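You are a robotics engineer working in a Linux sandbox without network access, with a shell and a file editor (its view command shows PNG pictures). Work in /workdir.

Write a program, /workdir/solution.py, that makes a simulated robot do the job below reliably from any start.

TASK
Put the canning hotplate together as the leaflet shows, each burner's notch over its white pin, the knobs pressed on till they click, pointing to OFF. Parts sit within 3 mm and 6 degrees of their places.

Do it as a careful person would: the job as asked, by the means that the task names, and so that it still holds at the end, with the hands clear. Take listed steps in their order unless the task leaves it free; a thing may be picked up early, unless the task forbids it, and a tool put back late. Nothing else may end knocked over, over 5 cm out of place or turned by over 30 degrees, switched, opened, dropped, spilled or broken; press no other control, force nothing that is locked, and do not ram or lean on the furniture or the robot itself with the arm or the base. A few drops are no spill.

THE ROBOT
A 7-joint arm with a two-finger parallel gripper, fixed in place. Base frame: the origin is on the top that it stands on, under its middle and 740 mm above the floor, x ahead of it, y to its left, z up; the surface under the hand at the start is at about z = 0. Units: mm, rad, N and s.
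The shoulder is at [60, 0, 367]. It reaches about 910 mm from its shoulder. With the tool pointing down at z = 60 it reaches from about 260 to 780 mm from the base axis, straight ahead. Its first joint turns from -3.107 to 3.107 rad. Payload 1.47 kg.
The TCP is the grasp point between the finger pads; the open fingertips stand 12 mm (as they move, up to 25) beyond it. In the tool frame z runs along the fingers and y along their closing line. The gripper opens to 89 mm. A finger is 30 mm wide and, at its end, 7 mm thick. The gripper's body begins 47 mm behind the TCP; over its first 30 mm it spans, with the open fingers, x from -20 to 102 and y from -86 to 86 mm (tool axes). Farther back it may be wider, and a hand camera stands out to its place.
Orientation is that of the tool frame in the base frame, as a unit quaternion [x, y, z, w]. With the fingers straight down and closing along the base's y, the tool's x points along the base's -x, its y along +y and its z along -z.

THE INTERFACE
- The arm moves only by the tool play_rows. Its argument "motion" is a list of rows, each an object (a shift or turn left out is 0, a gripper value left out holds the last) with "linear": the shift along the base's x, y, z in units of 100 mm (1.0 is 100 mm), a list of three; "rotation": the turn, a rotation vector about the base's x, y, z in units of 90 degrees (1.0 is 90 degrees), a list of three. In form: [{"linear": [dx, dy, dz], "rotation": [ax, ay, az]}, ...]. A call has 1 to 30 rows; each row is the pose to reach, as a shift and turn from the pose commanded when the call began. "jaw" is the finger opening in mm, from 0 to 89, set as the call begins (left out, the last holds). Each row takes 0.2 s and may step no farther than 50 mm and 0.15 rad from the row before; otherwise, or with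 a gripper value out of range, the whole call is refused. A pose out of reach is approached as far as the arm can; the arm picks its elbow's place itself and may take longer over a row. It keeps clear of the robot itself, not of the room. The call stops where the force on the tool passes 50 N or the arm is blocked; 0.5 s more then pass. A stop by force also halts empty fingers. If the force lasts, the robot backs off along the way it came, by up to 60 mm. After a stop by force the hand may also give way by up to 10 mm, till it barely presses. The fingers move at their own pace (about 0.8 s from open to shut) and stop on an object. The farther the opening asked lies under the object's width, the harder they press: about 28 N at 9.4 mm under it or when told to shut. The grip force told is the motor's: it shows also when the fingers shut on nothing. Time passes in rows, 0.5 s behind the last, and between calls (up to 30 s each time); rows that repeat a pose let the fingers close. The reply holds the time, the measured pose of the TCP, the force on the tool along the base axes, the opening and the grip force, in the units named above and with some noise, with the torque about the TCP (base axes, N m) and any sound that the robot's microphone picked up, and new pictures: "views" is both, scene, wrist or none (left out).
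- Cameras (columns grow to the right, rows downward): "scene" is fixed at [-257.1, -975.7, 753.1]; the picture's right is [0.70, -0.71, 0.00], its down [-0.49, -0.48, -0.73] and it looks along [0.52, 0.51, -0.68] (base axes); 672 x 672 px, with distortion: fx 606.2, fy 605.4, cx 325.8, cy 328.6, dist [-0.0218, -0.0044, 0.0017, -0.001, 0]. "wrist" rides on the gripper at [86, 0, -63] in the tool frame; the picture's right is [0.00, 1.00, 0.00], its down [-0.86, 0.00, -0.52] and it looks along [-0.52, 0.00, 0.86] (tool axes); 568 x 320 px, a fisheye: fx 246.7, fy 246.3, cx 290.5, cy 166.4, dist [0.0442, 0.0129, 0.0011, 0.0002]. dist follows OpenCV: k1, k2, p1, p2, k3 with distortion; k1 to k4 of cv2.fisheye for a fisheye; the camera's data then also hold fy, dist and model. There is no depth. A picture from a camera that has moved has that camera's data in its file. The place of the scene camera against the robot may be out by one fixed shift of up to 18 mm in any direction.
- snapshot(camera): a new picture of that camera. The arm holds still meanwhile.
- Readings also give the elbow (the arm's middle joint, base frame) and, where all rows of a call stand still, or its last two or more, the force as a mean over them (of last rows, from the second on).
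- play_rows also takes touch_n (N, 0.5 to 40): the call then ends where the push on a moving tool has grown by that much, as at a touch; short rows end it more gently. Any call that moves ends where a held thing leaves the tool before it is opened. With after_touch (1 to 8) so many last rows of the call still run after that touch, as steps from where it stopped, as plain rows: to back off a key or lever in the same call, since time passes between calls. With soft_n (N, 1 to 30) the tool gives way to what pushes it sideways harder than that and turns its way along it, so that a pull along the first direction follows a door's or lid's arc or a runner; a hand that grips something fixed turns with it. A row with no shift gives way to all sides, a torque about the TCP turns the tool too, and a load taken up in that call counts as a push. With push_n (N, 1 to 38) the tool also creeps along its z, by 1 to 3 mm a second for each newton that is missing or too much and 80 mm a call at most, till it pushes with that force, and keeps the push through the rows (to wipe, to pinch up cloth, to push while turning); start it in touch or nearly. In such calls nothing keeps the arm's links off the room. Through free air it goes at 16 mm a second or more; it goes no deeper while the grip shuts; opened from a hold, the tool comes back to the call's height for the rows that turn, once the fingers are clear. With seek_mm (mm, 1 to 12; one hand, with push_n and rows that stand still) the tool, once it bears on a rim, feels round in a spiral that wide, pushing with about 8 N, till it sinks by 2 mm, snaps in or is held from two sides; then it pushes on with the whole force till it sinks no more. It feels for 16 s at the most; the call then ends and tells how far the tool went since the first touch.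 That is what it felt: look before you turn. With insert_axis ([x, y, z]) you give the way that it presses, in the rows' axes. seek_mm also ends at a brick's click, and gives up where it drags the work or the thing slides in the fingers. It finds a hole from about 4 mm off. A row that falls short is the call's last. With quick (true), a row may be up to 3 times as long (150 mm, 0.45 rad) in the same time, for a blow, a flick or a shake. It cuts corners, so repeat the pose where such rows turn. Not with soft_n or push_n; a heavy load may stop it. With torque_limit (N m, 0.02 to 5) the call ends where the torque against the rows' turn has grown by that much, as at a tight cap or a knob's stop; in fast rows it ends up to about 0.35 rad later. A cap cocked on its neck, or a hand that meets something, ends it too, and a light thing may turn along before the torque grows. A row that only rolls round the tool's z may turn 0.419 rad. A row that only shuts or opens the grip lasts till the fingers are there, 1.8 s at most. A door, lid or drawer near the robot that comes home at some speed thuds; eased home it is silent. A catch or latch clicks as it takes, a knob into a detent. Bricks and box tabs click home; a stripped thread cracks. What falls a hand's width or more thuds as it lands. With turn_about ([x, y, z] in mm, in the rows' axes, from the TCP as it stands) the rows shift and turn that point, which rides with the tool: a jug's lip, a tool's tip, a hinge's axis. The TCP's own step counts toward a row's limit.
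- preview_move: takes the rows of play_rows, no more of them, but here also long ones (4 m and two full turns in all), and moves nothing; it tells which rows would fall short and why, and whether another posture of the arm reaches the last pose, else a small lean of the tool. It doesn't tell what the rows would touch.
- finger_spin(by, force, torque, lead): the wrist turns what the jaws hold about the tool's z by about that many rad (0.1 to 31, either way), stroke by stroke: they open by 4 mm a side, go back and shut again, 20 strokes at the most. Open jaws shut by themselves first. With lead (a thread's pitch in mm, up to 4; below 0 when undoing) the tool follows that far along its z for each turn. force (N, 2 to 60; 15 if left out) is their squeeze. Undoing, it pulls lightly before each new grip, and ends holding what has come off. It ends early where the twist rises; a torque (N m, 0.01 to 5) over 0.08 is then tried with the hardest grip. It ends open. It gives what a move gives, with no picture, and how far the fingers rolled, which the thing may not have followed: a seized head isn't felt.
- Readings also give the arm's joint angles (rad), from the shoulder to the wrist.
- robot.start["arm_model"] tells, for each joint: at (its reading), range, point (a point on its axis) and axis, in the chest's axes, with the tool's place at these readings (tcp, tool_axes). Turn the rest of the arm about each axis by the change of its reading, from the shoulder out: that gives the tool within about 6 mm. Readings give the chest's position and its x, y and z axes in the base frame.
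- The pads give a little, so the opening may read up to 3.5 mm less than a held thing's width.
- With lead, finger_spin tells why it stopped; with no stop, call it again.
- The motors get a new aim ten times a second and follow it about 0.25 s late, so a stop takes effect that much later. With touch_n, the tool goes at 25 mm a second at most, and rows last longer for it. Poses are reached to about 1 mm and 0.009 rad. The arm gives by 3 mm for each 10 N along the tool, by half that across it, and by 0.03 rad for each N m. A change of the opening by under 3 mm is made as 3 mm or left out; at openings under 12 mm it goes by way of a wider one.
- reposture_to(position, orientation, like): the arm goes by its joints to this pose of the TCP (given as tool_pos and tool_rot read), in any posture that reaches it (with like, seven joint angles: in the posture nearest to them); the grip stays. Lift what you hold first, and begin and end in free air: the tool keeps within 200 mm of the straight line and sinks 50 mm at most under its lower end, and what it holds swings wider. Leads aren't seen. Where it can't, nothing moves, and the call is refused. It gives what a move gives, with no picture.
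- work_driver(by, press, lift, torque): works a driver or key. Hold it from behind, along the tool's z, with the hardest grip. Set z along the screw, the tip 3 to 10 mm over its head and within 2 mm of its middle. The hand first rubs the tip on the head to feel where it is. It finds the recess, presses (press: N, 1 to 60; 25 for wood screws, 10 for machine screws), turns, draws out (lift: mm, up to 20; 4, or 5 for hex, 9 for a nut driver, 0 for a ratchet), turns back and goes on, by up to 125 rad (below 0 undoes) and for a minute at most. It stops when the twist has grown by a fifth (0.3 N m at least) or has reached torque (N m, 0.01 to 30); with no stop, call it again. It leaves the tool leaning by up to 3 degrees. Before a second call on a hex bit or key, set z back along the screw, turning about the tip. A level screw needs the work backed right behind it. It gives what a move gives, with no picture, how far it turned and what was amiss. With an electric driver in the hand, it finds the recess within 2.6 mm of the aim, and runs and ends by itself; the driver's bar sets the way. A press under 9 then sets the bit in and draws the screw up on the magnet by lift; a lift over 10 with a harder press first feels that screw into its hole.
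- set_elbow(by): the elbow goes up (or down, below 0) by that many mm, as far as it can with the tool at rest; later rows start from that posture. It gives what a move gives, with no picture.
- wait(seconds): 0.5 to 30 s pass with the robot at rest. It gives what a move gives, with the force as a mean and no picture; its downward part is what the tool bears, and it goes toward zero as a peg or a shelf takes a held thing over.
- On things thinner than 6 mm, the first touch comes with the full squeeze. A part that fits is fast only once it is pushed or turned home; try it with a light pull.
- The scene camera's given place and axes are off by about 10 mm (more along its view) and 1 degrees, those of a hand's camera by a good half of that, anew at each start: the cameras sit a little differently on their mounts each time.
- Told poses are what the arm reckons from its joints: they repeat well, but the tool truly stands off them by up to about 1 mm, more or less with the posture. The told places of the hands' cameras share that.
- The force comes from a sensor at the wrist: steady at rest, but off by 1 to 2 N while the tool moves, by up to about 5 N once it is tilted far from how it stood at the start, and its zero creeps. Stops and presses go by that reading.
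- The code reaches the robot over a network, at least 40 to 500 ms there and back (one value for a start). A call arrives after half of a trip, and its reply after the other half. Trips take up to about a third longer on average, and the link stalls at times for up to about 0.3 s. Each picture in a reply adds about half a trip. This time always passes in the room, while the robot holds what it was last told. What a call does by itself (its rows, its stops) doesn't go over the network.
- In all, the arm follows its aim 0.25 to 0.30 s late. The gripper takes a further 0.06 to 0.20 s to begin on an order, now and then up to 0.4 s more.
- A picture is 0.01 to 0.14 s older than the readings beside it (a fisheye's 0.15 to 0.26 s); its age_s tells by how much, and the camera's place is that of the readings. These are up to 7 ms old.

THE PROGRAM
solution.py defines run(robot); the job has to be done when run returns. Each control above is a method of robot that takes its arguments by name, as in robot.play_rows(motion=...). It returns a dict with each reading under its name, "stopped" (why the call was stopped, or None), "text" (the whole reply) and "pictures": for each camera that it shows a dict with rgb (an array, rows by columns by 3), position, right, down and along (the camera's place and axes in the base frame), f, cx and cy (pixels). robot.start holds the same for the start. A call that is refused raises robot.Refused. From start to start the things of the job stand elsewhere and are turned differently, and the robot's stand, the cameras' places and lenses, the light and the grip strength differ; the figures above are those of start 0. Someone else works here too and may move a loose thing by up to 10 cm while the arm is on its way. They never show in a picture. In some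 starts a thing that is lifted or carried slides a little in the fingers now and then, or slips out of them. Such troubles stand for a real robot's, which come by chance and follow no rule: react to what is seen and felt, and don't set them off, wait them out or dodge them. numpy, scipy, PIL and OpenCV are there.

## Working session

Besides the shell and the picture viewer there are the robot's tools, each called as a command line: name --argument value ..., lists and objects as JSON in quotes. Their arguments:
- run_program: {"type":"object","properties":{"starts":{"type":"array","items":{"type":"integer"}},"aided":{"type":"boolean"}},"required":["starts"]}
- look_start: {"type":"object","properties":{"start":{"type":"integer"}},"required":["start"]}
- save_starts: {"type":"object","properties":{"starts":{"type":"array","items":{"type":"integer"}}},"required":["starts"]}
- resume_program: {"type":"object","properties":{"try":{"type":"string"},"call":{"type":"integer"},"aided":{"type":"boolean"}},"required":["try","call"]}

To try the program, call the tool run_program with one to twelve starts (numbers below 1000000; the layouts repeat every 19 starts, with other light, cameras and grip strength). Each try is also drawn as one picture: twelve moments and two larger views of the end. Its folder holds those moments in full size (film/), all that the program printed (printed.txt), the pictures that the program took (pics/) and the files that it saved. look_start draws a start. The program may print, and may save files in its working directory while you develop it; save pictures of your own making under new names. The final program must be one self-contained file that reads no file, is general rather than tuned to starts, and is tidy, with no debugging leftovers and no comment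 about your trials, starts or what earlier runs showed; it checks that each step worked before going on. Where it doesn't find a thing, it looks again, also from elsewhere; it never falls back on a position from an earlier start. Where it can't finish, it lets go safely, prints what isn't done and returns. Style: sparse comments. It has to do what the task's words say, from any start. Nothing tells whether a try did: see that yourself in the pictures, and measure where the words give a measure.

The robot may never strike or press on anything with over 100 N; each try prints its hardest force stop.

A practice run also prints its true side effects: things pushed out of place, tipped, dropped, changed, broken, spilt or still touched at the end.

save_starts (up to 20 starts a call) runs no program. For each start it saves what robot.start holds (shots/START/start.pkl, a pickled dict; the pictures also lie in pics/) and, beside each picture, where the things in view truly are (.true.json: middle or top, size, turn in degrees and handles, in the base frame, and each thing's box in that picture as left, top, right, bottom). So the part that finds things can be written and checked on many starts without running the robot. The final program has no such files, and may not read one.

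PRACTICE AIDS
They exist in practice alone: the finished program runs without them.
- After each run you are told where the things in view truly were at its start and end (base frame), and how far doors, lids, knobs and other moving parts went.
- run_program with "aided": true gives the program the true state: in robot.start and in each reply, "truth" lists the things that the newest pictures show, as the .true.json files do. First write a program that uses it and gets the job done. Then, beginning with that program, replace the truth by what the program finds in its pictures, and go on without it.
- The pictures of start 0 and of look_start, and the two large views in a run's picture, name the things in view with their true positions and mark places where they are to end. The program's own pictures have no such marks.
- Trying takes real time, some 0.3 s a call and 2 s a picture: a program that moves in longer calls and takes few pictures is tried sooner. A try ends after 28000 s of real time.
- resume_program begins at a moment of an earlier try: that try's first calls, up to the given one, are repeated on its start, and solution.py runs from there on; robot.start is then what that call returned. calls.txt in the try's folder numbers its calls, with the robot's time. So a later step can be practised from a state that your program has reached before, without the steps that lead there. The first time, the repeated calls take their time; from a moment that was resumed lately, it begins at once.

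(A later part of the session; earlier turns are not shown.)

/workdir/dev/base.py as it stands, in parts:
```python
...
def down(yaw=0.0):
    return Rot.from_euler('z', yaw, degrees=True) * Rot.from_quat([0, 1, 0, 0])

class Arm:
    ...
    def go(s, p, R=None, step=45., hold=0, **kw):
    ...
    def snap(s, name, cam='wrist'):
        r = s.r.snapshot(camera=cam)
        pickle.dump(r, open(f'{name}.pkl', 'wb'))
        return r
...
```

run_program --starts '[0]' --aided true

```text
start 0: the program ran to its end; ended at 57 s after 55 calls; force stops 0; side effects: none; picture: runs/002_start0/film.png
truly, at the start (base frame, mm): canning hotplate middle [270.0, -330.0, 40.0], turned -90.0 degrees; drip ring middle [187.0, 55.0, 16.0], turned -90.0 degrees; large burner head middle [285.0, -580.0, 19.0], turned -125.0 degrees; large burner cap middle [380.0, -80.0, 16.0], turned -90.0 degrees; pan support middle [357.0, 66.0, 28.0], turned 8.0 degrees; drip ring middle [103.0, -696.0, 14.0], turned -112.0 degrees; small burner head middle [285.0, -80.0, 19.0], turned -55.0 degrees; small burner cap middle [373.0, -574.0, 16.0], turned -105.0 degrees; pan support middle [391.0, -737.0, 28.0], turned 136.0 degrees; canning hotplate knob middle [180.0, -80.0, 21.0], turned -50.0 degrees; canning hotplate knob middle [91.0, -576.0, 13.0], turned 93.0 degrees
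truly, at the end (base frame, mm): canning hotplate middle [270.0, -330.0, 40.0], turned -90.0 degrees; drip ring middle [187.0, 55.0, 16.0], turned -90.0 degrees; large burner head middle [285.0, -580.0, 19.0], turned -125.0 degrees; large burner cap middle [380.0, -80.0, 16.0], turned -90.0 degrees; pan support middle [357.0, 66.0, 28.0], turned 8.0 degrees; drip ring middle [103.0, -696.0, 14.0], turned -112.0 degrees; small burner head middle [285.0, -80.0, 19.0], turned -55.0 degrees; small burner cap middle [373.0, -574.0, 16.0], turned -105.0 degrees; pan support middle [391.0, -737.0, 28.0], turned 136.0 degrees; canning hotplate knob middle [180.0, -80.0, 21.0], turned -50.0 degrees; canning hotplate knob middle [91.0, -576.0, 13.0], turned 93.0 degrees; burner board middle [275.0, 5.0, 4.0], turned -90.0 degrees; yellow napkin middle [541.0, 122.0, 21.0], its own corners [[591.0, 221.0, 6.0], [539.0, 141.0, 1.0], [532.0, 23.0, 1.0], [547.0, 140.0, 64.0]], 17% lying open; canning hotplate leaflet middle [530.0, -330.0, 133.0], turned -90.0 degrees
her posture of the arm reaches the last pose)', 'would fall short': 'row 2 (row 2: joint 7 at its end (1 is at the shoulder); short by 57.0 mm and 0.0 rad; another posture of the arm reaches the last pose)', 'truth': [{'name': 'canning hotplate', 'centre': [270.0, -330.0, 40.0], 'size': [360.0, 250.0, 79.0], 'yaw': -90.0, 'tilt': 0, 'foot_top_z': [0.0, 79.0]}, {'name': 'drip ring', 'centre': [187.0, 55.0, 16.0], 'size': [116.0, 116.0, 16.0], 'yaw': -90.0, 'tilt': 0, 'foot_top_z': [8.0, 24.0]}, {'name': 'large burner head', 'centre': [285.0, -580.0, 19.0], 'size': [55.0, 56.0, 22.0], 'yaw': -125.0, 'tilt': 0, 'foot_top_z': [8.0, 30.0]}, {'name': 'large burner cap', 'centre': [380.0, -80.0, 16.0], 'size': [58.0, 58.0, 16.0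], 'yaw': -90.0, 'tilt': 0, 'foot_top_z': [8.0, 24.0]}, {'name': 'pan support', 'centre': [357.0, 66.0, 28.0], 'size': [137.0, 137.0, 48.0], 'yaw': 8.0, 'tilt': 4, 'foot_top_z': [0.0, 56.0]}, {'name': 'drip ring', 'centre': [103.0, -696.0, 14.0], 'size': [116.0, 116.0, 16.0], 'yaw': -112.0, 'tilt': 6, 'foot_top_z': [-3.0, 30.0]}, {'name': 'small burner head', 'centre': [285.0, -80.0, 19.0], 'size': [44.0, 44.0, 22.0], 'yaw': -55.0, 'tilt': 0, 'foot_top_z': [8.0, 30.0]}, {'name': 'small burner cap', 'centre': [373.0, -574.0, 16.0], 'size': [46.0, 46.0, 16.0], 'yaw': -105.0, 'tilt': 0, 'foot_top_z': [8.0, 24.0]}, {'name': 'pan support', 'centre': [391.0, -737.0, 28.0], 'size': [137.0, 137.0, 48.0], 'yaw': 136.0, 'tilt': 4, 'foot_top_z': [0.0, 56.0]}, {'name': 'canning hotplate knob', 'centre': [180.0, -80.0, 21.0], 'size': [34.0, 34.0, 26.0], 'yaw': -50.0, 'tilt': 0, 'foot_top_z': [8.0, 34.0]}, {'name': 'canning hotplate knob', 'centre': [91.0, -576.0, 13.0], 'size': [34.0, 34.0, 26.0], 'yaw': 93.0, 'tilt': 0, 'foot_top_z': [0.0, 26.0]}], 'pictures': {}}
t: 2.6
tool_pos: [249.9, -328.9, 299.7]
tool_rot: [0.001, 1.0, 0.0, -0.002]
ft_force: [-0.1, 0.1, 0.0]
wrist_torque: [-0.01, -0.03, 0.02]
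width: 88.8
grasp_force: 0.1
joint angles: [-1.358, -0.281, 0.295, 2.4, 0.093, 1.014, 2.019]
elbow: [68.0, 34.9, 661.9]
joints allow a turn about the tool's z of: [1.047, -5.236]
chest position: [-0.1, 0.0, 367.0]
chest axes: [[1.0, 0.0, 0.0], [0.0, 1.0, 0.0], [0.0, 0.0, 1.0]]
dict_keys(['stopped', 'text', 't', 'tool_pos', 'tool_rot', 'ft_force', 'wrist_torque', 'width', 'grasp_force', 'joint angles', 'elbow', "joints allow a turn about the tool's z of", 'chest position', 'chest axes', 'truth', 'pictures'])
  !! go [ 342. -737.  201.] stopped None err 78.7
```

```bash
cd /workdir; ls runs/002_start0 runs/002_start0/*/; cut -c1-420 runs/002_start0/printed.txt | sed -n 3,10p; head -20 runs/002_start0/calls.txt | cut -c1-200
```

```text
runs/002_start0:
calls.txt
capS.pkl
film
film.png
headL.pkl
hp_all.pkl
knobR.pkl
leafA0.pkl
leafA1.pkl
leafA2.pkl
leafA3.pkl
leafB0.pkl
leafB1.pkl
leafB2.pkl
leafB3.pkl
left_all.pkl
pics
printed.txt
ringR.pkl
scene_end.pkl
seatL.pkl
seatR.pkl
solution.py
stemL.pkl
stemR.pkl
supR.pkl

runs/002_start0/film/:
00_0s.png
01_6s.png
02_12s.png
03_17s.png
04_23s.png
05_28s.png
06_33s.png
07_39s.png
08_46s.png
09_52s.png
10_57s.png
11_57s.png

runs/002_start0/pics/:
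000_scene.json
000_scene.png
000_wrist.json
000_wrist.png
010_wrist.json
010_wrist.png
013_wrist.json
013_wrist.png
015_wrist.json
015_wrist.png
017_wrist.json
017_wrist.png
020_wrist.json
020_wrist.png
023_wrist.json
023_wrist.png
026_wrist.json
026_wrist.png
028_wrist.json
028_wrist.png
030_wrist.json
030_wrist.png
033_wrist.json
033_wrist.png
035_wrist.json
035_wrist.png
037_wrist.json
037_wrist.png
040_wrist.json
040_wrist.png
043_wrist.json
043_wrist.png
046_wrist.json
046_wrist.png
049_wrist.json
049_wrist.png
052_wrist.json
052_wrist.png
054_wrist.json
054_wrist.png
063_wrist.json
063_wrist.png
064_scene.json
064_scene.png
(240, 55, 20) {'stopped': None, 'text': "would fall short: row 2 (row 2: the arm would meet the robot's body; short by 274.0 mm and 0.0 rad; no clear posture reaches the last pose from here; it does with the tool turned by [-0.192, 0.192, 0.0] rad about the base axes)", 'would fall short': "row 2 (row 2: the arm would meet the robot's body; short by 274.0 mm and 0.0 rad; no clear posture reaches the last pose from he
(240, 55, 20) {'stopped': None, 'text': "would fall short: row 2 (row 2: the arm would meet the robot's body; short by 127.0 mm and 0.0 rad; another posture of the arm reaches the last pose)", 'would fall short': "row 2 (row 2: the arm would meet the robot's body; short by 127.0 mm and 0.0 rad; another posture of the arm reaches the last pose)", 'truth': [{'name': 'canning hotplate', 'centre': [270.0, -330.0, 40.0], 
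(180, -80, 25) {'stopped': None, 'text': "would fall short: row 2 (row 2: the arm would meet the robot's body; short by 304.0 mm and 0.0 rad; no clear posture reaches the last pose from here; it does with the tool turned by [0.0, 0.262, 0.0] rad about the base axes)", 'would fall short': "row 2 (row 2: the arm would meet the robot's body; short by 304.0 mm and 0.0 rad; no clear posture reaches the last pose from here
(180, -80, 25) {'stopped': None, 'text': 'would fall short: row 2 (row 2: joint 2, 4 at its end (1 is at the shoulder); short by 167.0 mm and 0.0 rad; no clear posture reaches the last pose from here)', 'would fall short': 'row 2 (row 2: joint 2, 4 at its end (1 is at the shoulder); short by 167.0 mm and 0.0 rad; no clear posture reaches the last pose from here)', 'truth': [{'name': 'canning hotplate', 'centre': [270
(220, -80, 25) {'stopped': None, 'text': 'would fall short: row 2 (row 2: joint 4, 7 at its end (1 is at the shoulder); short by 165.0 mm and 0.0 rad; no clear posture reaches the last pose from here; it does with the tool turned by [-0.192, 0.192, 0.0] rad about the base axes)', 'would fall short': 'row 2 (row 2: joint 4, 7 at its end (1 is at the shoulder); short by 165.0 mm and 0.0 rad; no clear posture reaches th
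(260, 0, 25) {'stopped': None, 'text': "would fall short: row 2 (row 2: the arm would meet the robot's body; short by 134.0 mm and 0.0 rad; another posture of the arm reaches the last pose)", 'would fall short': "row 2 (row 2: the arm would meet the robot's body; short by 134.0 mm and 0.0 rad; another posture of the arm reaches the last pose)", 'truth': [{'name': 'canning hotplate', 'centre': [270.0, -330.0, 40.0], '
(300, 0, 25) {'stopped': None, 'text': 'would fall short: row 2 (row 2: joint 7 at its end (1 is at the shoulder); short by 57.0 mm and 0.0 rad; another posture of the arm reaches the last pose)', 'would fall short': 'row 2 (row 2: joint 7 at its end (1 is at the shoulder); short by 57.0 mm and 0.0 rad; another posture of the arm reaches the last pose)', 'truth': [{'name': 'canning hotplate', 'centre': [270.0, -330.0
t: 2.6
1 0.1 s preview_move
2 0.2 s preview_move
3 0.4 s preview_move
4 0.5 s preview_move
5 0.7 s preview_move
6 0.8 s preview_move
7 0.9 s preview_move
8 2.6 s play_rows
9 4.1 s play_rows
10 4.2 s snapshot
11 6.2 s play_rows
12 6.3 s snapshot
13 8.1 s play_rows
14 8.2 s snapshot
15 10.2 s play_rows
16 10.3 s snapshot
17 12.0 s play_rows
18 12.2 s snapshot
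19 13.3 s play_rows
20 15.4 s play_rows
```

View /workdir/runs/002_start0/film.png

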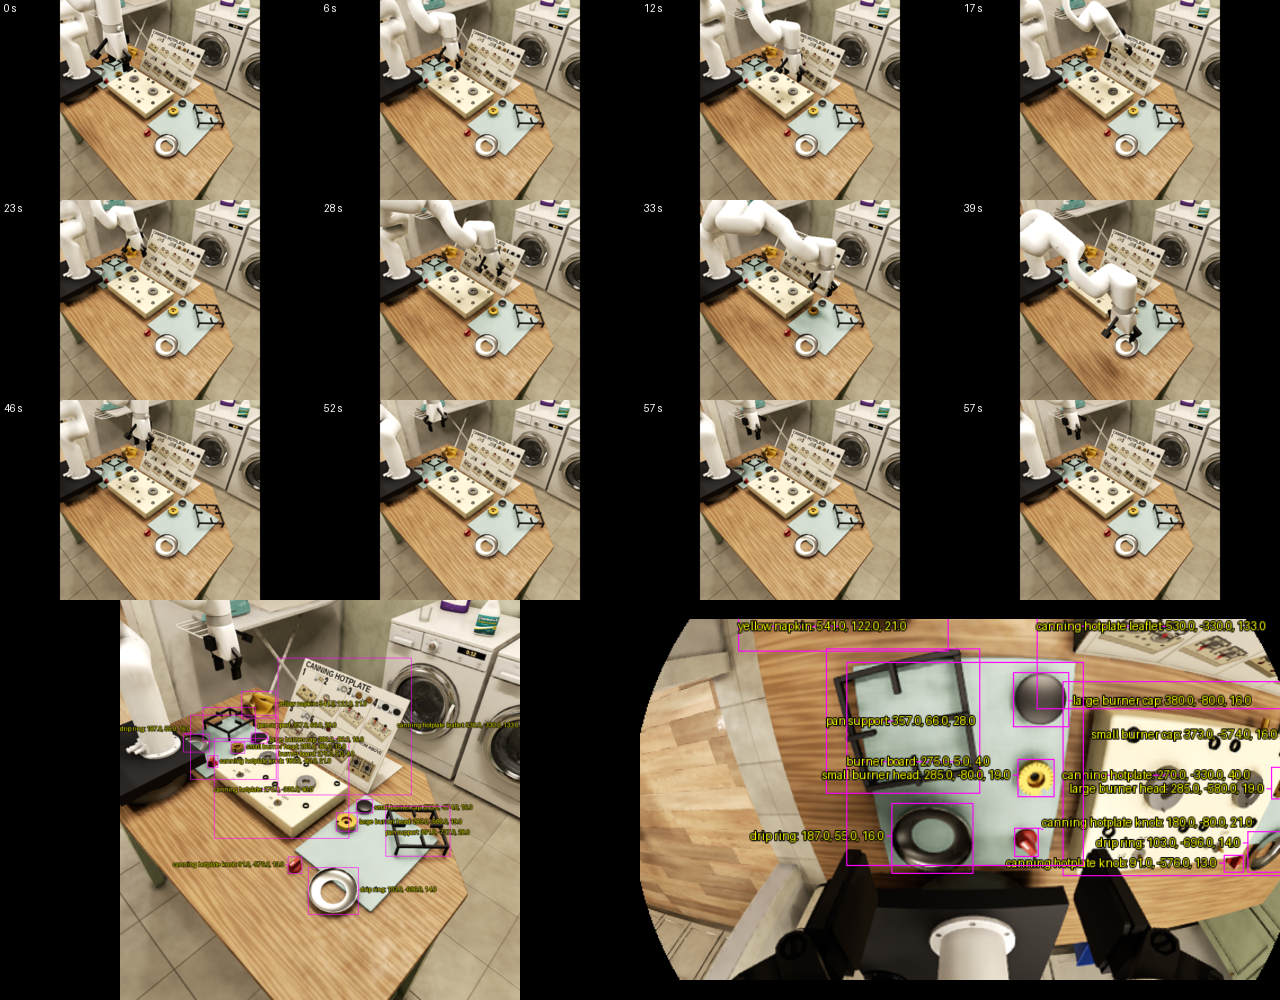

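```bash
cd /workdir; cat > dev/mm.py <<'E'
import sys, pickle, numpy as np, cv2
# usage: mm.py out cols scale flip dir names...
out, cols, sc, flip, d = sys.argv[1], int(sys.argv[2]), float(sys.argv[3]), int(sys.argv[4]), sys.argv[5]
ims=[]
for n in sys.argv[6:]:
    if n.endswith('.png'): a=cv2.imread(f'{d}/{n}')
    else:
        r=pickle.load(open(f'{d}/{n}.pkl','rb')); a=list(r['pictures'].values())[0]['rgb'][:,:,::-1]
    if flip: a=a[::-1,::-1]
    a=cv2.resize(np.ascontiguousarray(a),None,fx=sc,fy=sc,interpolation=cv2.INTER_CUBIC)
    cv2.putText(a,n,(5,20),0,0.7,(0,0,255),2); ims.append(a)
while len(ims)%cols: ims.append(np.zeros_like(ims[0]))
cv2.imwrite(out,np.vstack([np.hstack(ims[i:i+cols]) for i in range(0,len(ims),cols)]))
E
python3 dev/mm.py dev/a.png 2 1.6 1 runs/002_start0 leafA0 leafA2 leafA3 leafB0 leafB2 leafB3
python3 dev/mm.py dev/b.png 2 1.7 1 runs/002_start0 hp_all seatL stemL stemR seatR headL
python3 dev/mm.py dev/c.png 2 1.7 1 runs/002_start0 capS supR ringR knobR
```

```text
(no output)
```

View /workdir/dev/a.png

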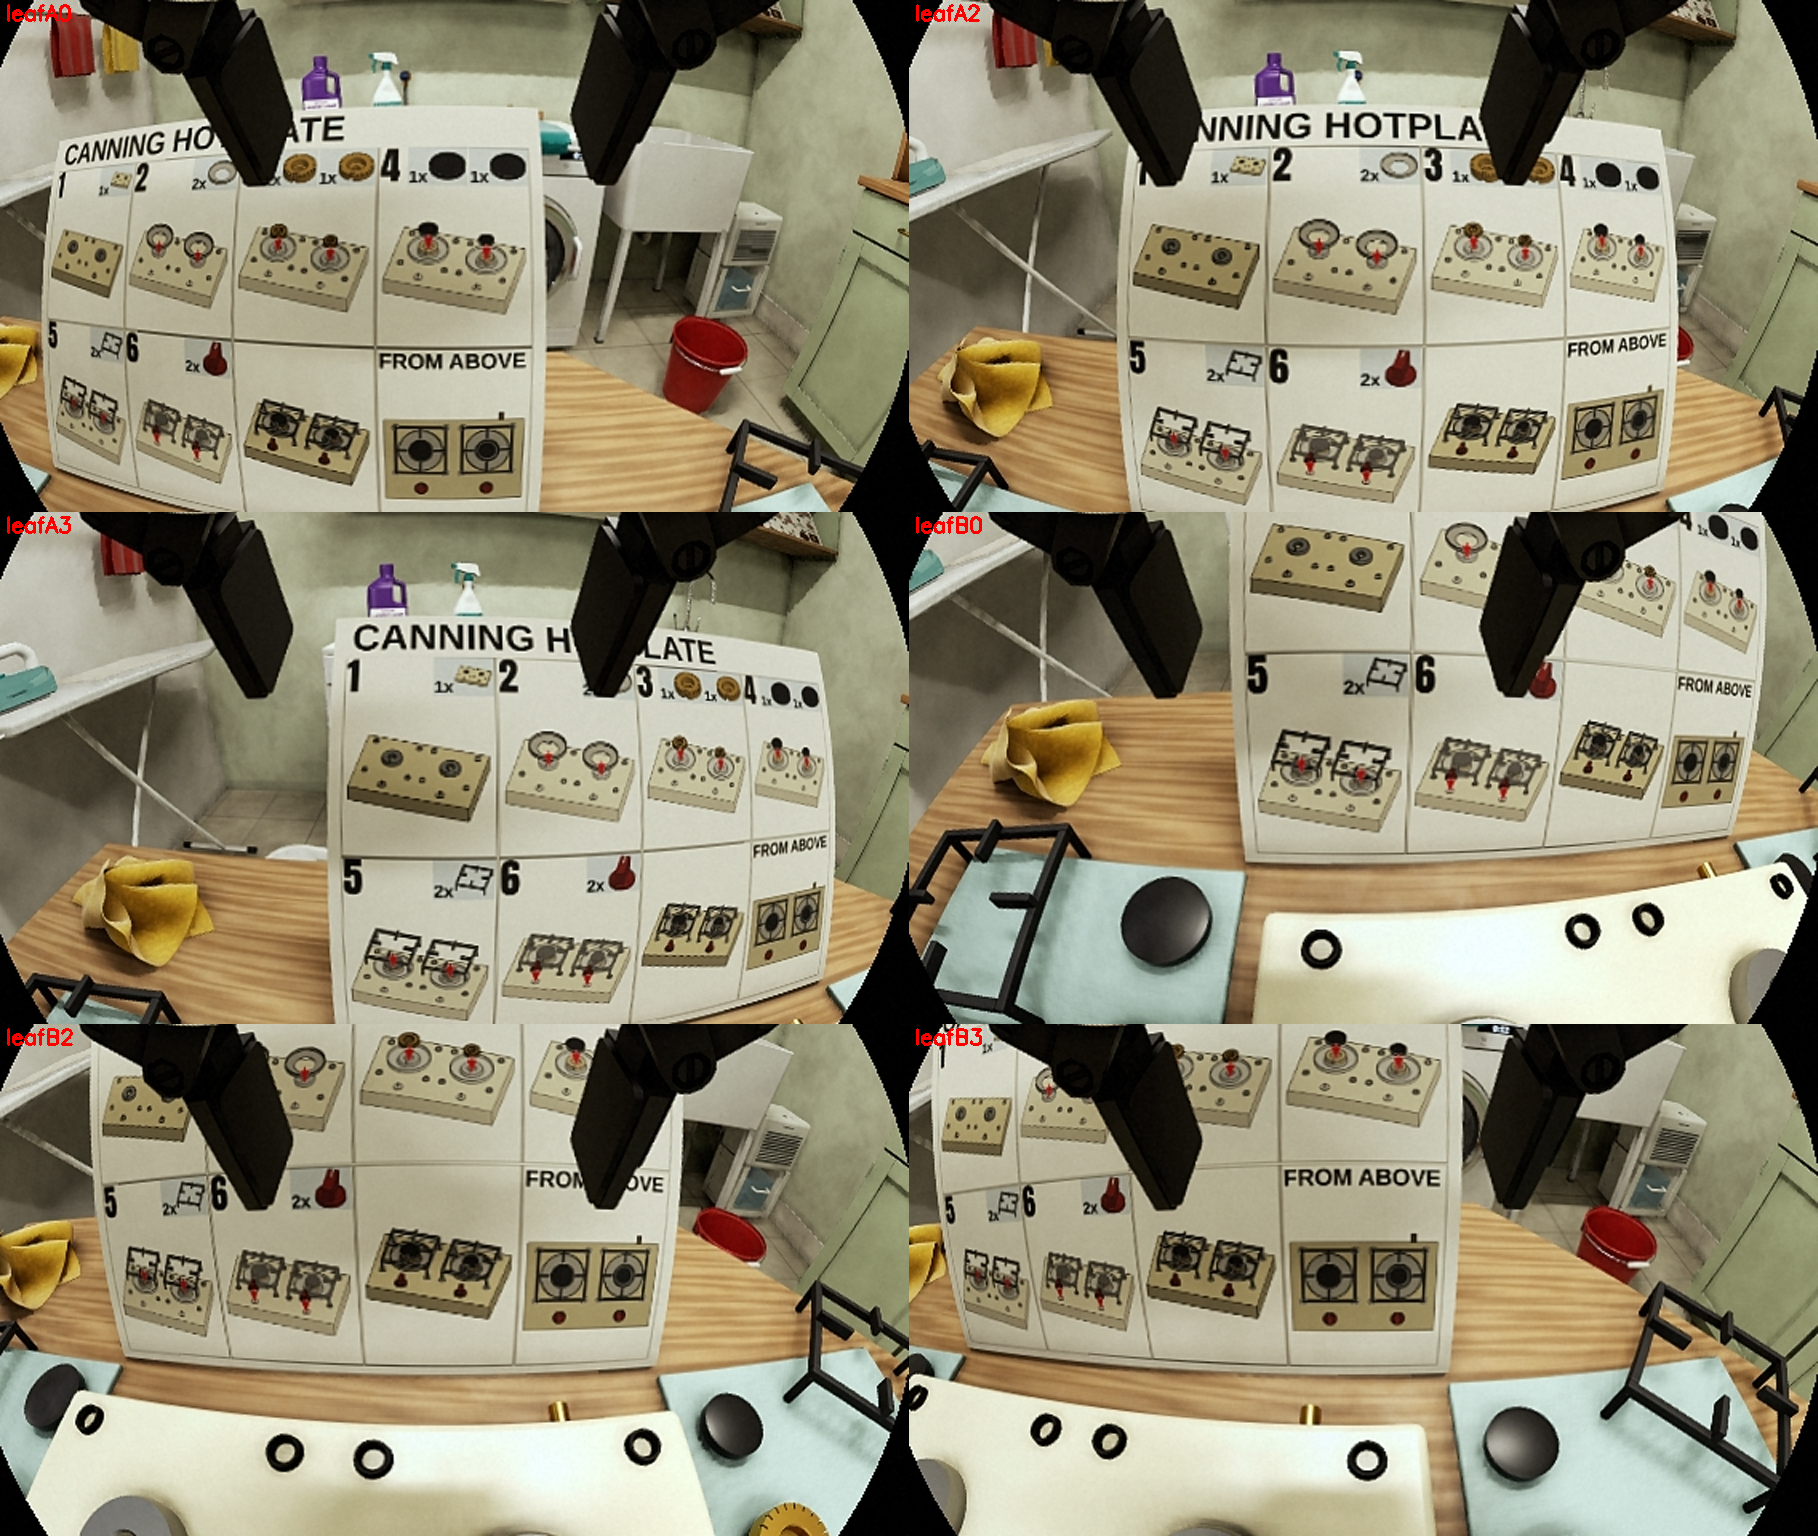

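View /workdir/dev/b.png

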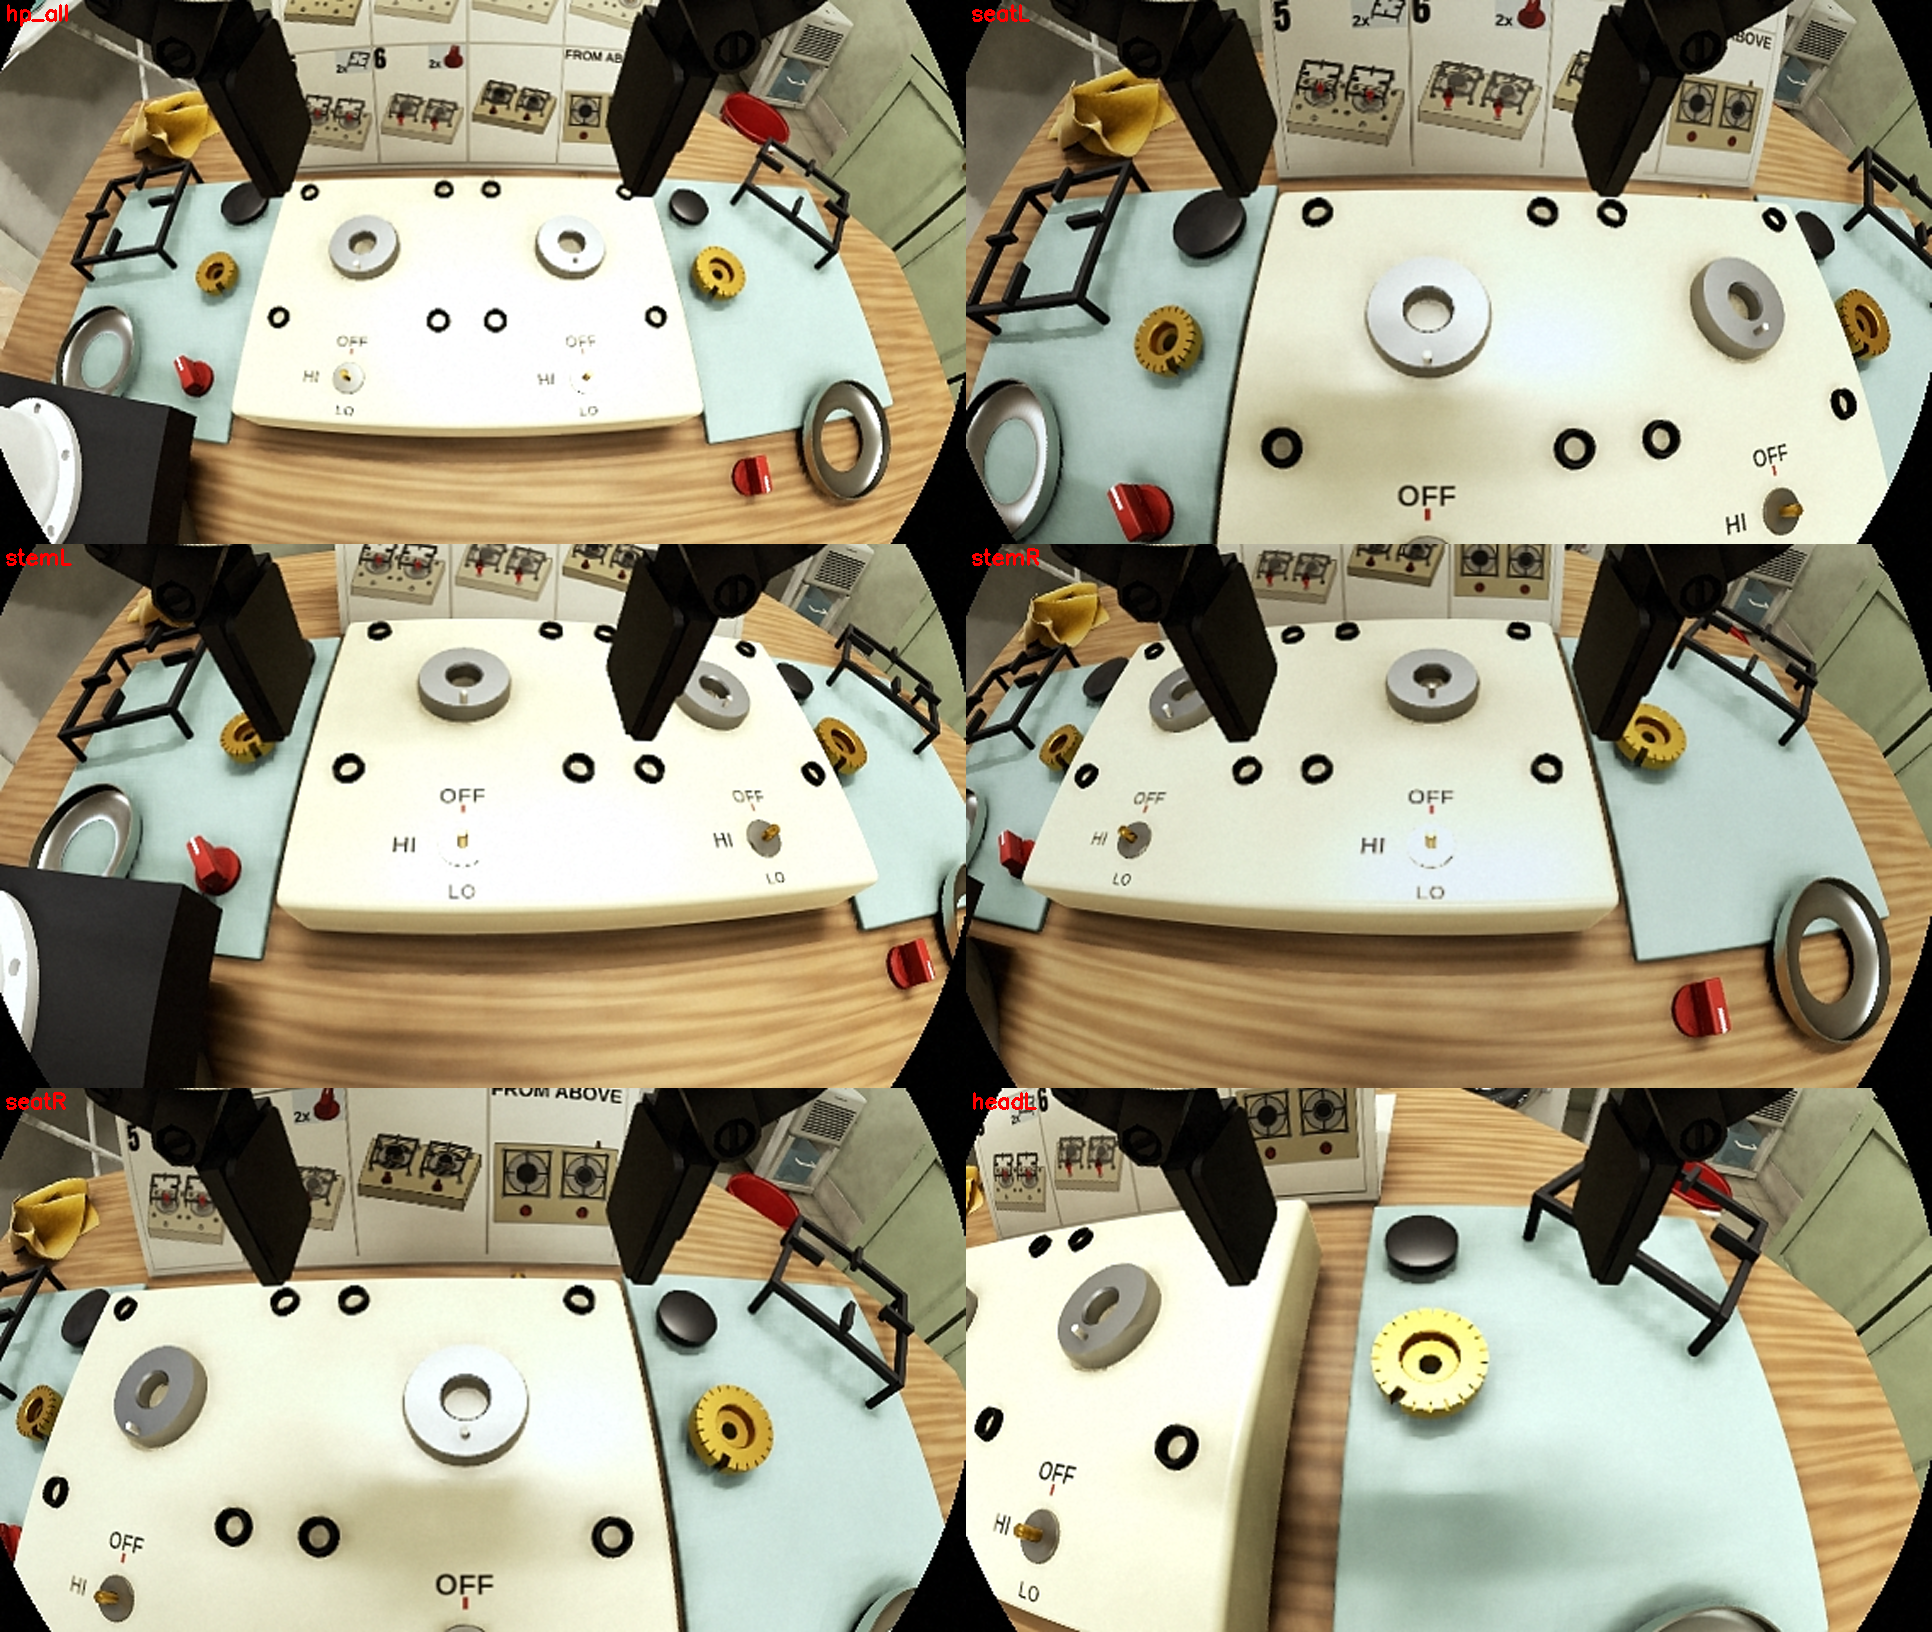

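View /workdir/dev/c.png

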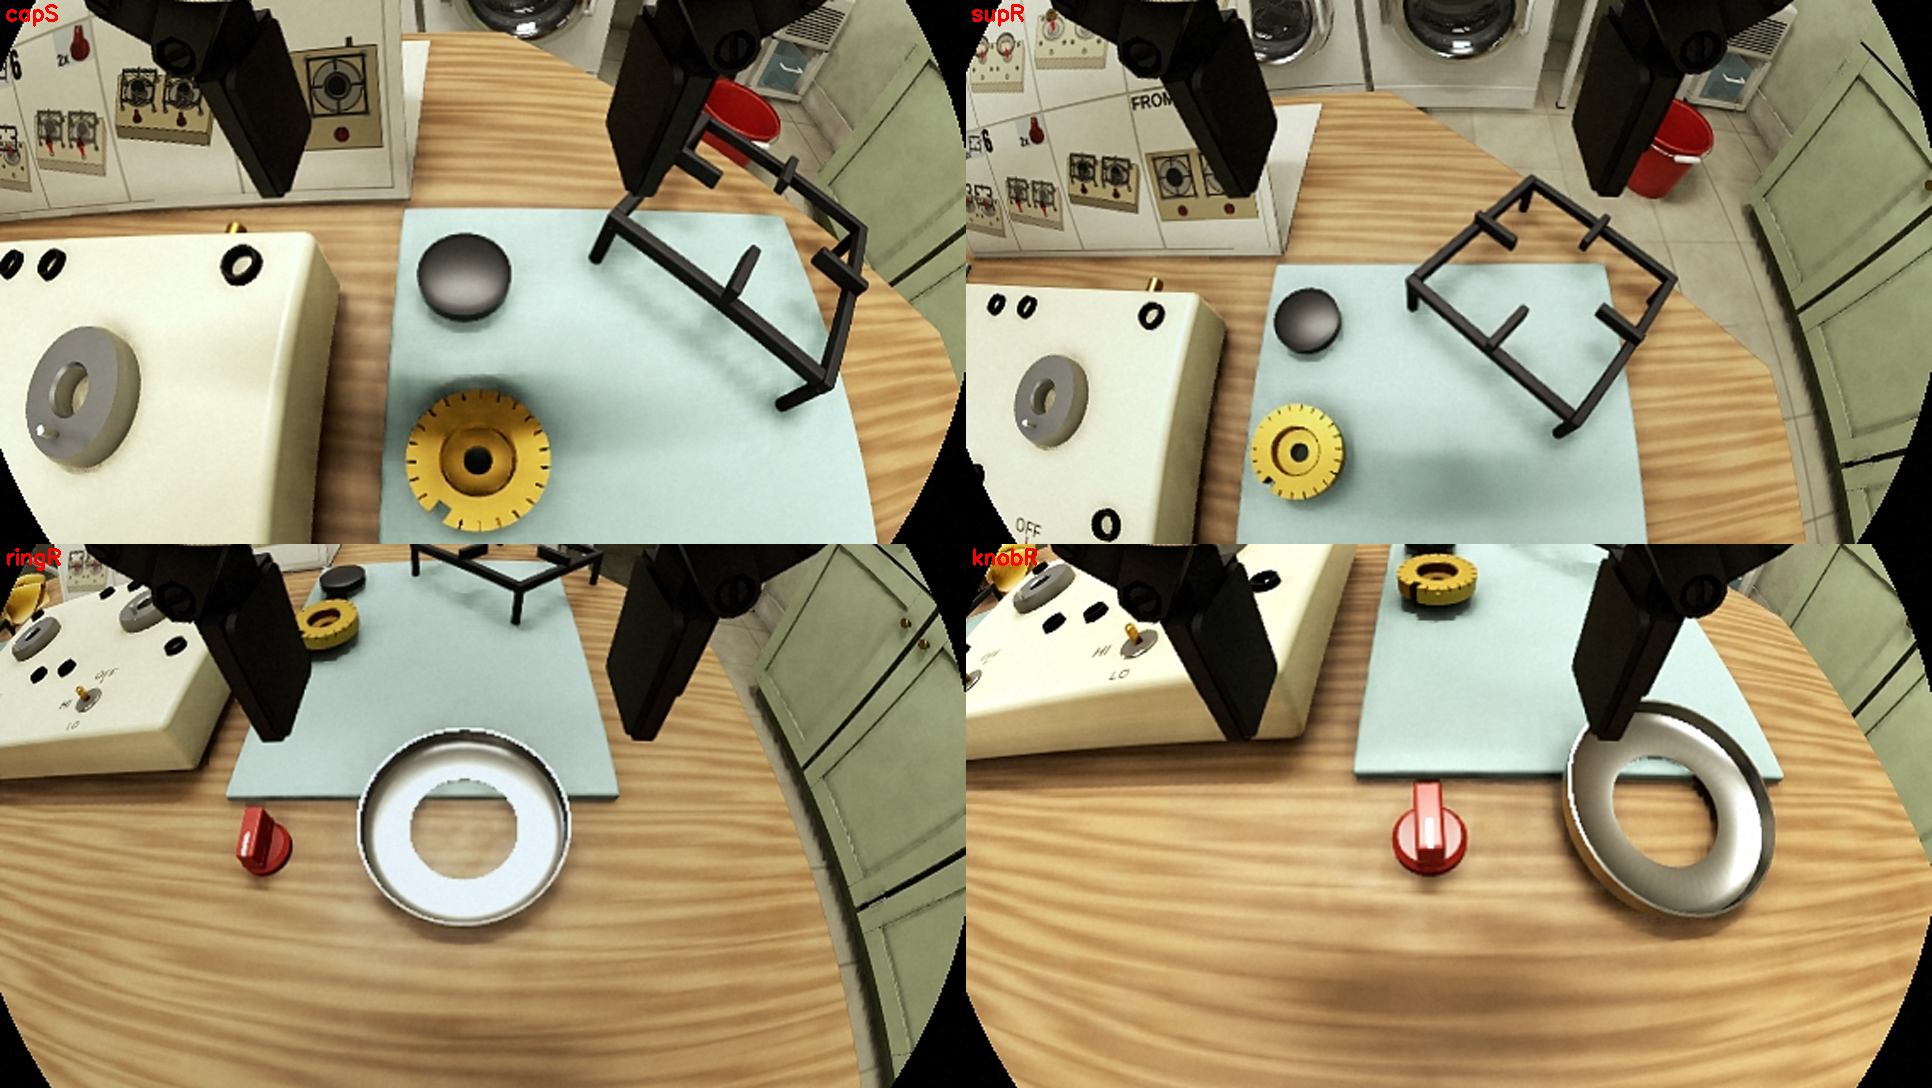

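```bash
cd /workdir; cat > dev/e2.py <<'E'
def lookat(a, name, target, dist, yaw, tilt, off=0.0):
    R = Rot.from_euler('z', yaw, degrees=True) * Rot.from_euler('y', -tilt, degrees=True) * down()
    cam = np.array([86, 0, -63.]); al = Rot.from_euler('y', off, degrees=True).apply([-0.52, 0, 0.86])
    p = np.array(target) - R.apply(cam + al * dist)
    up = max(a.p[2], p[2], 170)
    a.go([a.p[0], a.p[1], up]); a.go([p[0], p[1], up], R); a.go(p, R, hold=3)
    print(name, np.round(p), np.round(a.last['joint angles'],2))
    a.snap(name)
def run(robot):
    a = Arm(robot)
    a.go((280,-330,300), down())
    for i,(yaw,tilt) in enumerate([(0,0),(0,-25),(-45,0),(-90,0),(-90,-25),(-135,-10),(-180,-25),(-225,-15),(-90,10),(20,10)]):
        lookat(a, f'cal{i}', (300,-330,55), 270, yaw, tilt, 5)
    lookat(a, 'stem_a', (180,-415,65), 125, 0, 0, 5)
    lookat(a, 'stem_b', (180,-415,65), 120, -45, 10, 10)
    lookat(a, 'stem_c', (180,-415,65), 120, -90, 10, 10)
    lookat(a, 'stem_d', (180,-415,65), 120, -180, 5, 10)
    lookat(a, 'stem_e', (180,-415,65), 115, -90, 0, 25)
    lookat(a, 'seatR_a', (305,-415,65), 120, -90, 0, 25)
    lookat(a, 'seatR_b', (305,-415,65), 130, -90, 25, 15)
    lookat(a, 'seatL_a', (305,-245,65), 120, -90, 0, 25)
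    lookat(a, 'seatL_b', (305,-245,65), 130, -90, 25, 15)
    a.go(a.p+[0,0,100])
    lookat(a, 'head_a', (257,-577,20), 125, 0, 0, 20)
    lookat(a, 'head_b', (257,-577,20), 150, 0, 35, 12)
    lookat(a, 'head_c', (257,-577,20), 150, 0, 42, 8)
    lookat(a, 'cap_a', (346,-568,20), 150, 0, 30, 12)
    lookat(a, 'sup_a', (347,-766,30), 230, -45, 25, 5)
    lookat(a, 'sup_b', (347,-766,30), 220, -70, 5, 0)
    lookat(a, 'ring_a', (167,-744,20), 190, -70, 5, 5)
    lookat(a, 'ring_b', (167,-744,20), 190, -60, 40, 5)
    lookat(a, 'knob_a', (32,-581,13), 130, -90, 0, 25)
    lookat(a, 'knob_b', (32,-581,13), 130, -99, 40, 10)
    lookat(a, 'knob_c', (32,-581,13), 130, -9, 40, 10)
    lookat(a, 'knob_d', (32,-581,13), 130, -180, 0, 25)
    a.go(a.p+[0,0,150])
E
cat dev/base.py dev/e2.py > solution.py
```

```text
(no output)
```

run_program --starts '[17]'

```text
start 17: the program ran to its end; ended at 163 s after 127 calls; force stops 0; side effects: none; picture: runs/003_start17/film.png
truly, at the start (base frame, mm): canning hotplate middle [270.0, -330.0, 40.0], turned -90.0 degrees; drip ring middle [187.0, 55.0, 16.0], turned -90.0 degrees; large burner head middle [257.0, -577.0, 19.0], turned 168.0 degrees; large burner cap middle [367.0, -36.0, 16.0], turned -29.0 degrees; pan support middle [430.0, 95.0, 28.0], turned 0.0 degrees; drip ring middle [167.0, -744.0, 16.0], turned 92.0 degrees; small burner head middle [267.0, -69.0, 19.0], turned 58.0 degrees; small burner cap middle [346.0, -568.0, 16.0], turned 171.0 degrees; pan support middle [347.0, -766.0, 28.0], turned -11.0 degrees; canning hotplate knob middle [180.0, -80.0, 21.0], turned -50.0 degrees; canning hotplate knob middle [32.0, -581.0, 13.0], turned -9.0 degrees; canning hotplate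 leaflet middle [530.0, -330.0, 133.0], turned -90.0 degrees
truly, at the end (base frame, mm): canning hotplate middle [270.0, -330.0, 40.0], turned -90.0 degrees; drip ring middle [187.0, 55.0, 16.0], turned -90.0 degrees; large burner head middle [257.0, -577.0, 19.0], turned 168.0 degrees; large burner cap middle [367.0, -36.0, 16.0], turned -29.0 degrees; pan support middle [430.0, 95.0, 28.0], turned 0.0 degrees; drip ring middle [167.0, -744.0, 16.0], turned 92.0 degrees; small burner head middle [267.0, -69.0, 19.0], turned 58.0 degrees; small burner cap middle [346.0, -568.0, 16.0], turned 171.0 degrees; pan support middle [347.0, -766.0, 28.0], turned -11.0 degrees; canning hotplate knob middle [180.0, -80.0, 21.0], turned -50.0 degrees; canning hotplate knob middle [32.0, -581.0, 13.0], turned -9.0 degrees; second burner board middle [275.0, -665.0, 4.0], turned -90.0 degrees
305. -488.  122.] stopped None err 127.6
seatR_a [ 305. -488.  122.] [-3.06 -1.35  1.56  2.2   1.41  1.34  2.95]
seatR_b [ 305. -434.  143.] [-2.68 -1.5   1.68  2.31  1.73  1.03  2.83]
seatL_a [ 305. -318.  122.] [-2.6  -1.32  1.64  2.38  1.44  1.34  2.89]
  !! go [ 305. -264.  170.] stopped None err 13.2
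  !! go [ 305. -264.  143.] stopped None err 28.0
seatL_b [ 305. -264.  143.] [-2.12 -1.49  1.54  2.66  1.53  1.19  3.06]
  !! go [ 319. -577.  268.] stopped None err 95.6
  !! go [ 319. -577.   80.] stopped None err 210.0
head_a [ 319. -577.   80.] [-3.06 -0.96  1.6   1.88  1.07  1.28  1.87]
  !! go [ 241. -577.  267.] stopped None err 121.0
  !! go [ 241. -577.  106.] stopped None err 200.0
head_b [ 241. -577.  106.] [-3.06 -0.96  1.61  1.89  1.08  1.28  1.86]
  !! go [ 226. -577.  266.] stopped None err 130.0
  !! go [ 226. -577.   94.] stopped None err 215.1
head_c [ 226. -577.   94.] [-3.06 -0.97  1.6   1.9   1.11  1.27  1.83]
  !! go [ 338. -568.  266.] stopped None err 87.8
  !! go [ 338. -568.  107.] stopped None err 179.8
cap_a [ 338. -568.  107.] [-3.06 -0.97  1.6   1.9   1.12  1.27  1.82]
  !! go [ 294. -713.  264.] stopped None err 229.3
  !! go [ 294. -713.  154.] stopped None err 253.9
sup_a [ 294. -713.  154.] [-3.06 -0.97  1.61  1.89  1.12  1.27  1.82]
  !! go [ 334. -729.  264.] stopped None err 244.1
  !! go [ 334. -729.  153.] stopped None err 268.3
sup_b [ 334. -729.  153.] [-3.06 -0.97  1.61  1.89  1.12  1.27  1.82]
  !! go [ 164. -737.  265.] stopped None err 295.2
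  !! go [ 164. -737.  128.] stopped None err 325.0
ring_a [ 164. -737.  128.] [-3.06 -0.96  1.61  1.9   1.12  1.26  1.82]
  !! go [ 133. -685.  265.] stopped None err 271.6
  !! go [ 133. -685.  104.] stopped None err 315.0
ring_b [ 133. -685.  104.] [-3.07 -0.96  1.61  1.9   1.13  1.25  1.81]
  !! go [  32. -653.  265.] stopped None err 330.3
  !! go [  32. -653.   80.] stopped None err 376.9
knob_a [  32. -653.   80.] [-3.06 -0.96  1.61  1.91  1.13  1.25  1.8 ]
  !! go [  33. -573.  264.] stopped None err 181.7
  !! go [  33. -573.   83.] stopped None err 254.6
knob_b [  33. -573.   83.] [-3.07 -0.82  1.61  2.16  1.24  0.86  1.98]
  !! go [  24. -580.  263.] stopped None err 190.3
  !! go [  24. -580.   83.] stopped None err 262.6
knob_c [  24. -580.   83.] [-3.06 -0.82  1.6   2.17  1.25  0.85  1.96]
  !! go [ -40. -581.  264.] stopped None err 251.0
  !! go [ -40. -581.   80.] stopped None err 310.9
knob_d [ -40. -581.   80.] [-3.06 -0.85  1.59  2.17  1.26  0.87  1.98]
```

```bash
cd /workdir; head -40 runs/003_start17/printed.txt; python3 dev/mm.py dev/b.png 3 1.1 0 runs/003_start17 cal0 cal1 cal2 cal3 cal4 cal5 cal6 cal7 cal8 cal9 stem_a stem_b stem_c stem_d stem_e seatR_a seatR_b seatL_a
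```

```text
cal0 [ 266. -330.  236.] [-1.06 -0.14  0.05  2.47  0.01  0.8   2.12]
cal1 [ 346. -330.  233.] [-0.89  0.26  0.19  1.99 -0.34  1.26  2.61]
cal2 [ 276. -306.  236.] [-1.01 -0.18  0.06  2.52  0.01  0.8   2.97]
cal3 [ 300. -296.  236.] [-2.39 -0.98  1.33  2.41  1.    1.28  3.06]
  !! go [ 300. -376.  236.] stopped None err 12.4
  !! go [ 300. -376.  233.] stopped None err 12.7
cal4 [ 300. -376.  233.] [-3.06 -1.04  1.58  1.9   1.    1.76  2.94]
  !! go [ 301. -329.  239.] stopped None err 18.3
  !! go [ 301. -329.  239.] stopped None err 18.2
cal5 [ 301. -329.  239.] [-3.06 -1.63  1.2   2.03  1.42  2.22  3.06]
  !! go [ 254. -330.  238.] stopped None err 46.0
  !! go [ 254. -330.  233.] stopped None err 44.8
cal6 [ 254. -330.  233.] [-3.06 -1.65  1.19  2.05  1.43  2.23  3.06]
  !! go [ 290. -320.  238.] stopped None err 25.4
  !! go [ 290. -320.  238.] stopped None err 24.8
cal7 [ 290. -320.  238.] [-3.06 -1.65  1.19  2.06  1.43  2.22  3.06]
cal8 [ 300. -266.  227.] [-2.32 -1.72  1.24  2.57  1.4   1.7   2.97]
cal9 [ 239. -352.  227.] [-2.84 -1.3   1.32  2.35  1.32  1.69  0.71]
stem_a [ 211. -415.  115.] [-3.02 -1.5   1.61  2.23  1.54  1.49  1.03]
stem_b [ 203. -438.  121.] [-3.05 -1.48  1.62  2.29  1.7   1.45  1.71]
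stem_c [ 180. -448.  121.] [-3.03 -1.55  1.62  2.29  1.68  1.38  2.52]
  !! go [ 142. -415.  170.] stopped None err 33.1
  !! go [ 142. -415.  118.] stopped None err 61.7
stem_d [ 142. -415.  118.] [-3.04 -1.65  1.44  2.29  1.57  1.57  3.06]
  !! go [ 180. -489.  170.] stopped None err 43.4
  !! go [ 180. -489.  117.] stopped None err 68.6
stem_e [ 180. -489.  117.] [-3.06 -1.3   1.57  2.25  1.38  1.28  2.98]
  !! go [ 305. -488.  170.] stopped None err 126.4
  !! go [ 305. -488.  122.] stopped None err 127.6
seatR_a [ 305. -488.  122.] [-3.06 -1.35  1.56  2.2   1.41  1.34  2.95]
seatR_b [ 305. -434.  143.] [-2.68 -1.5   1.68  2.31  1.73  1.03  2.83]
seatL_a [ 305. -318.  122.] [-2.6  -1.32  1.64  2.38  1.44  1.34  2.89]
  !! go [ 305. -264.  170.] stopped None err 13.2
  !! go [ 305. -264.  143.] stopped None err 28.0
seatL_b [ 305. -264.  143.] [-2.12 -1.49  1.54  2.66  1.53  1.19  3.06]
  !! go [ 319. -577.  268.] stopped None err 95.6
  !! go [ 319. -577.   80.] stopped None err 210.0
head_a [ 319. -577.   80.] [-3.06 -0.96  1.6   1.88  1.07  1.28  1.87]
  !! go [ 241. -577.  267.] stopped None err 121.0
  !! go [ 241. -577.  106.] stopped None err 200.0
```

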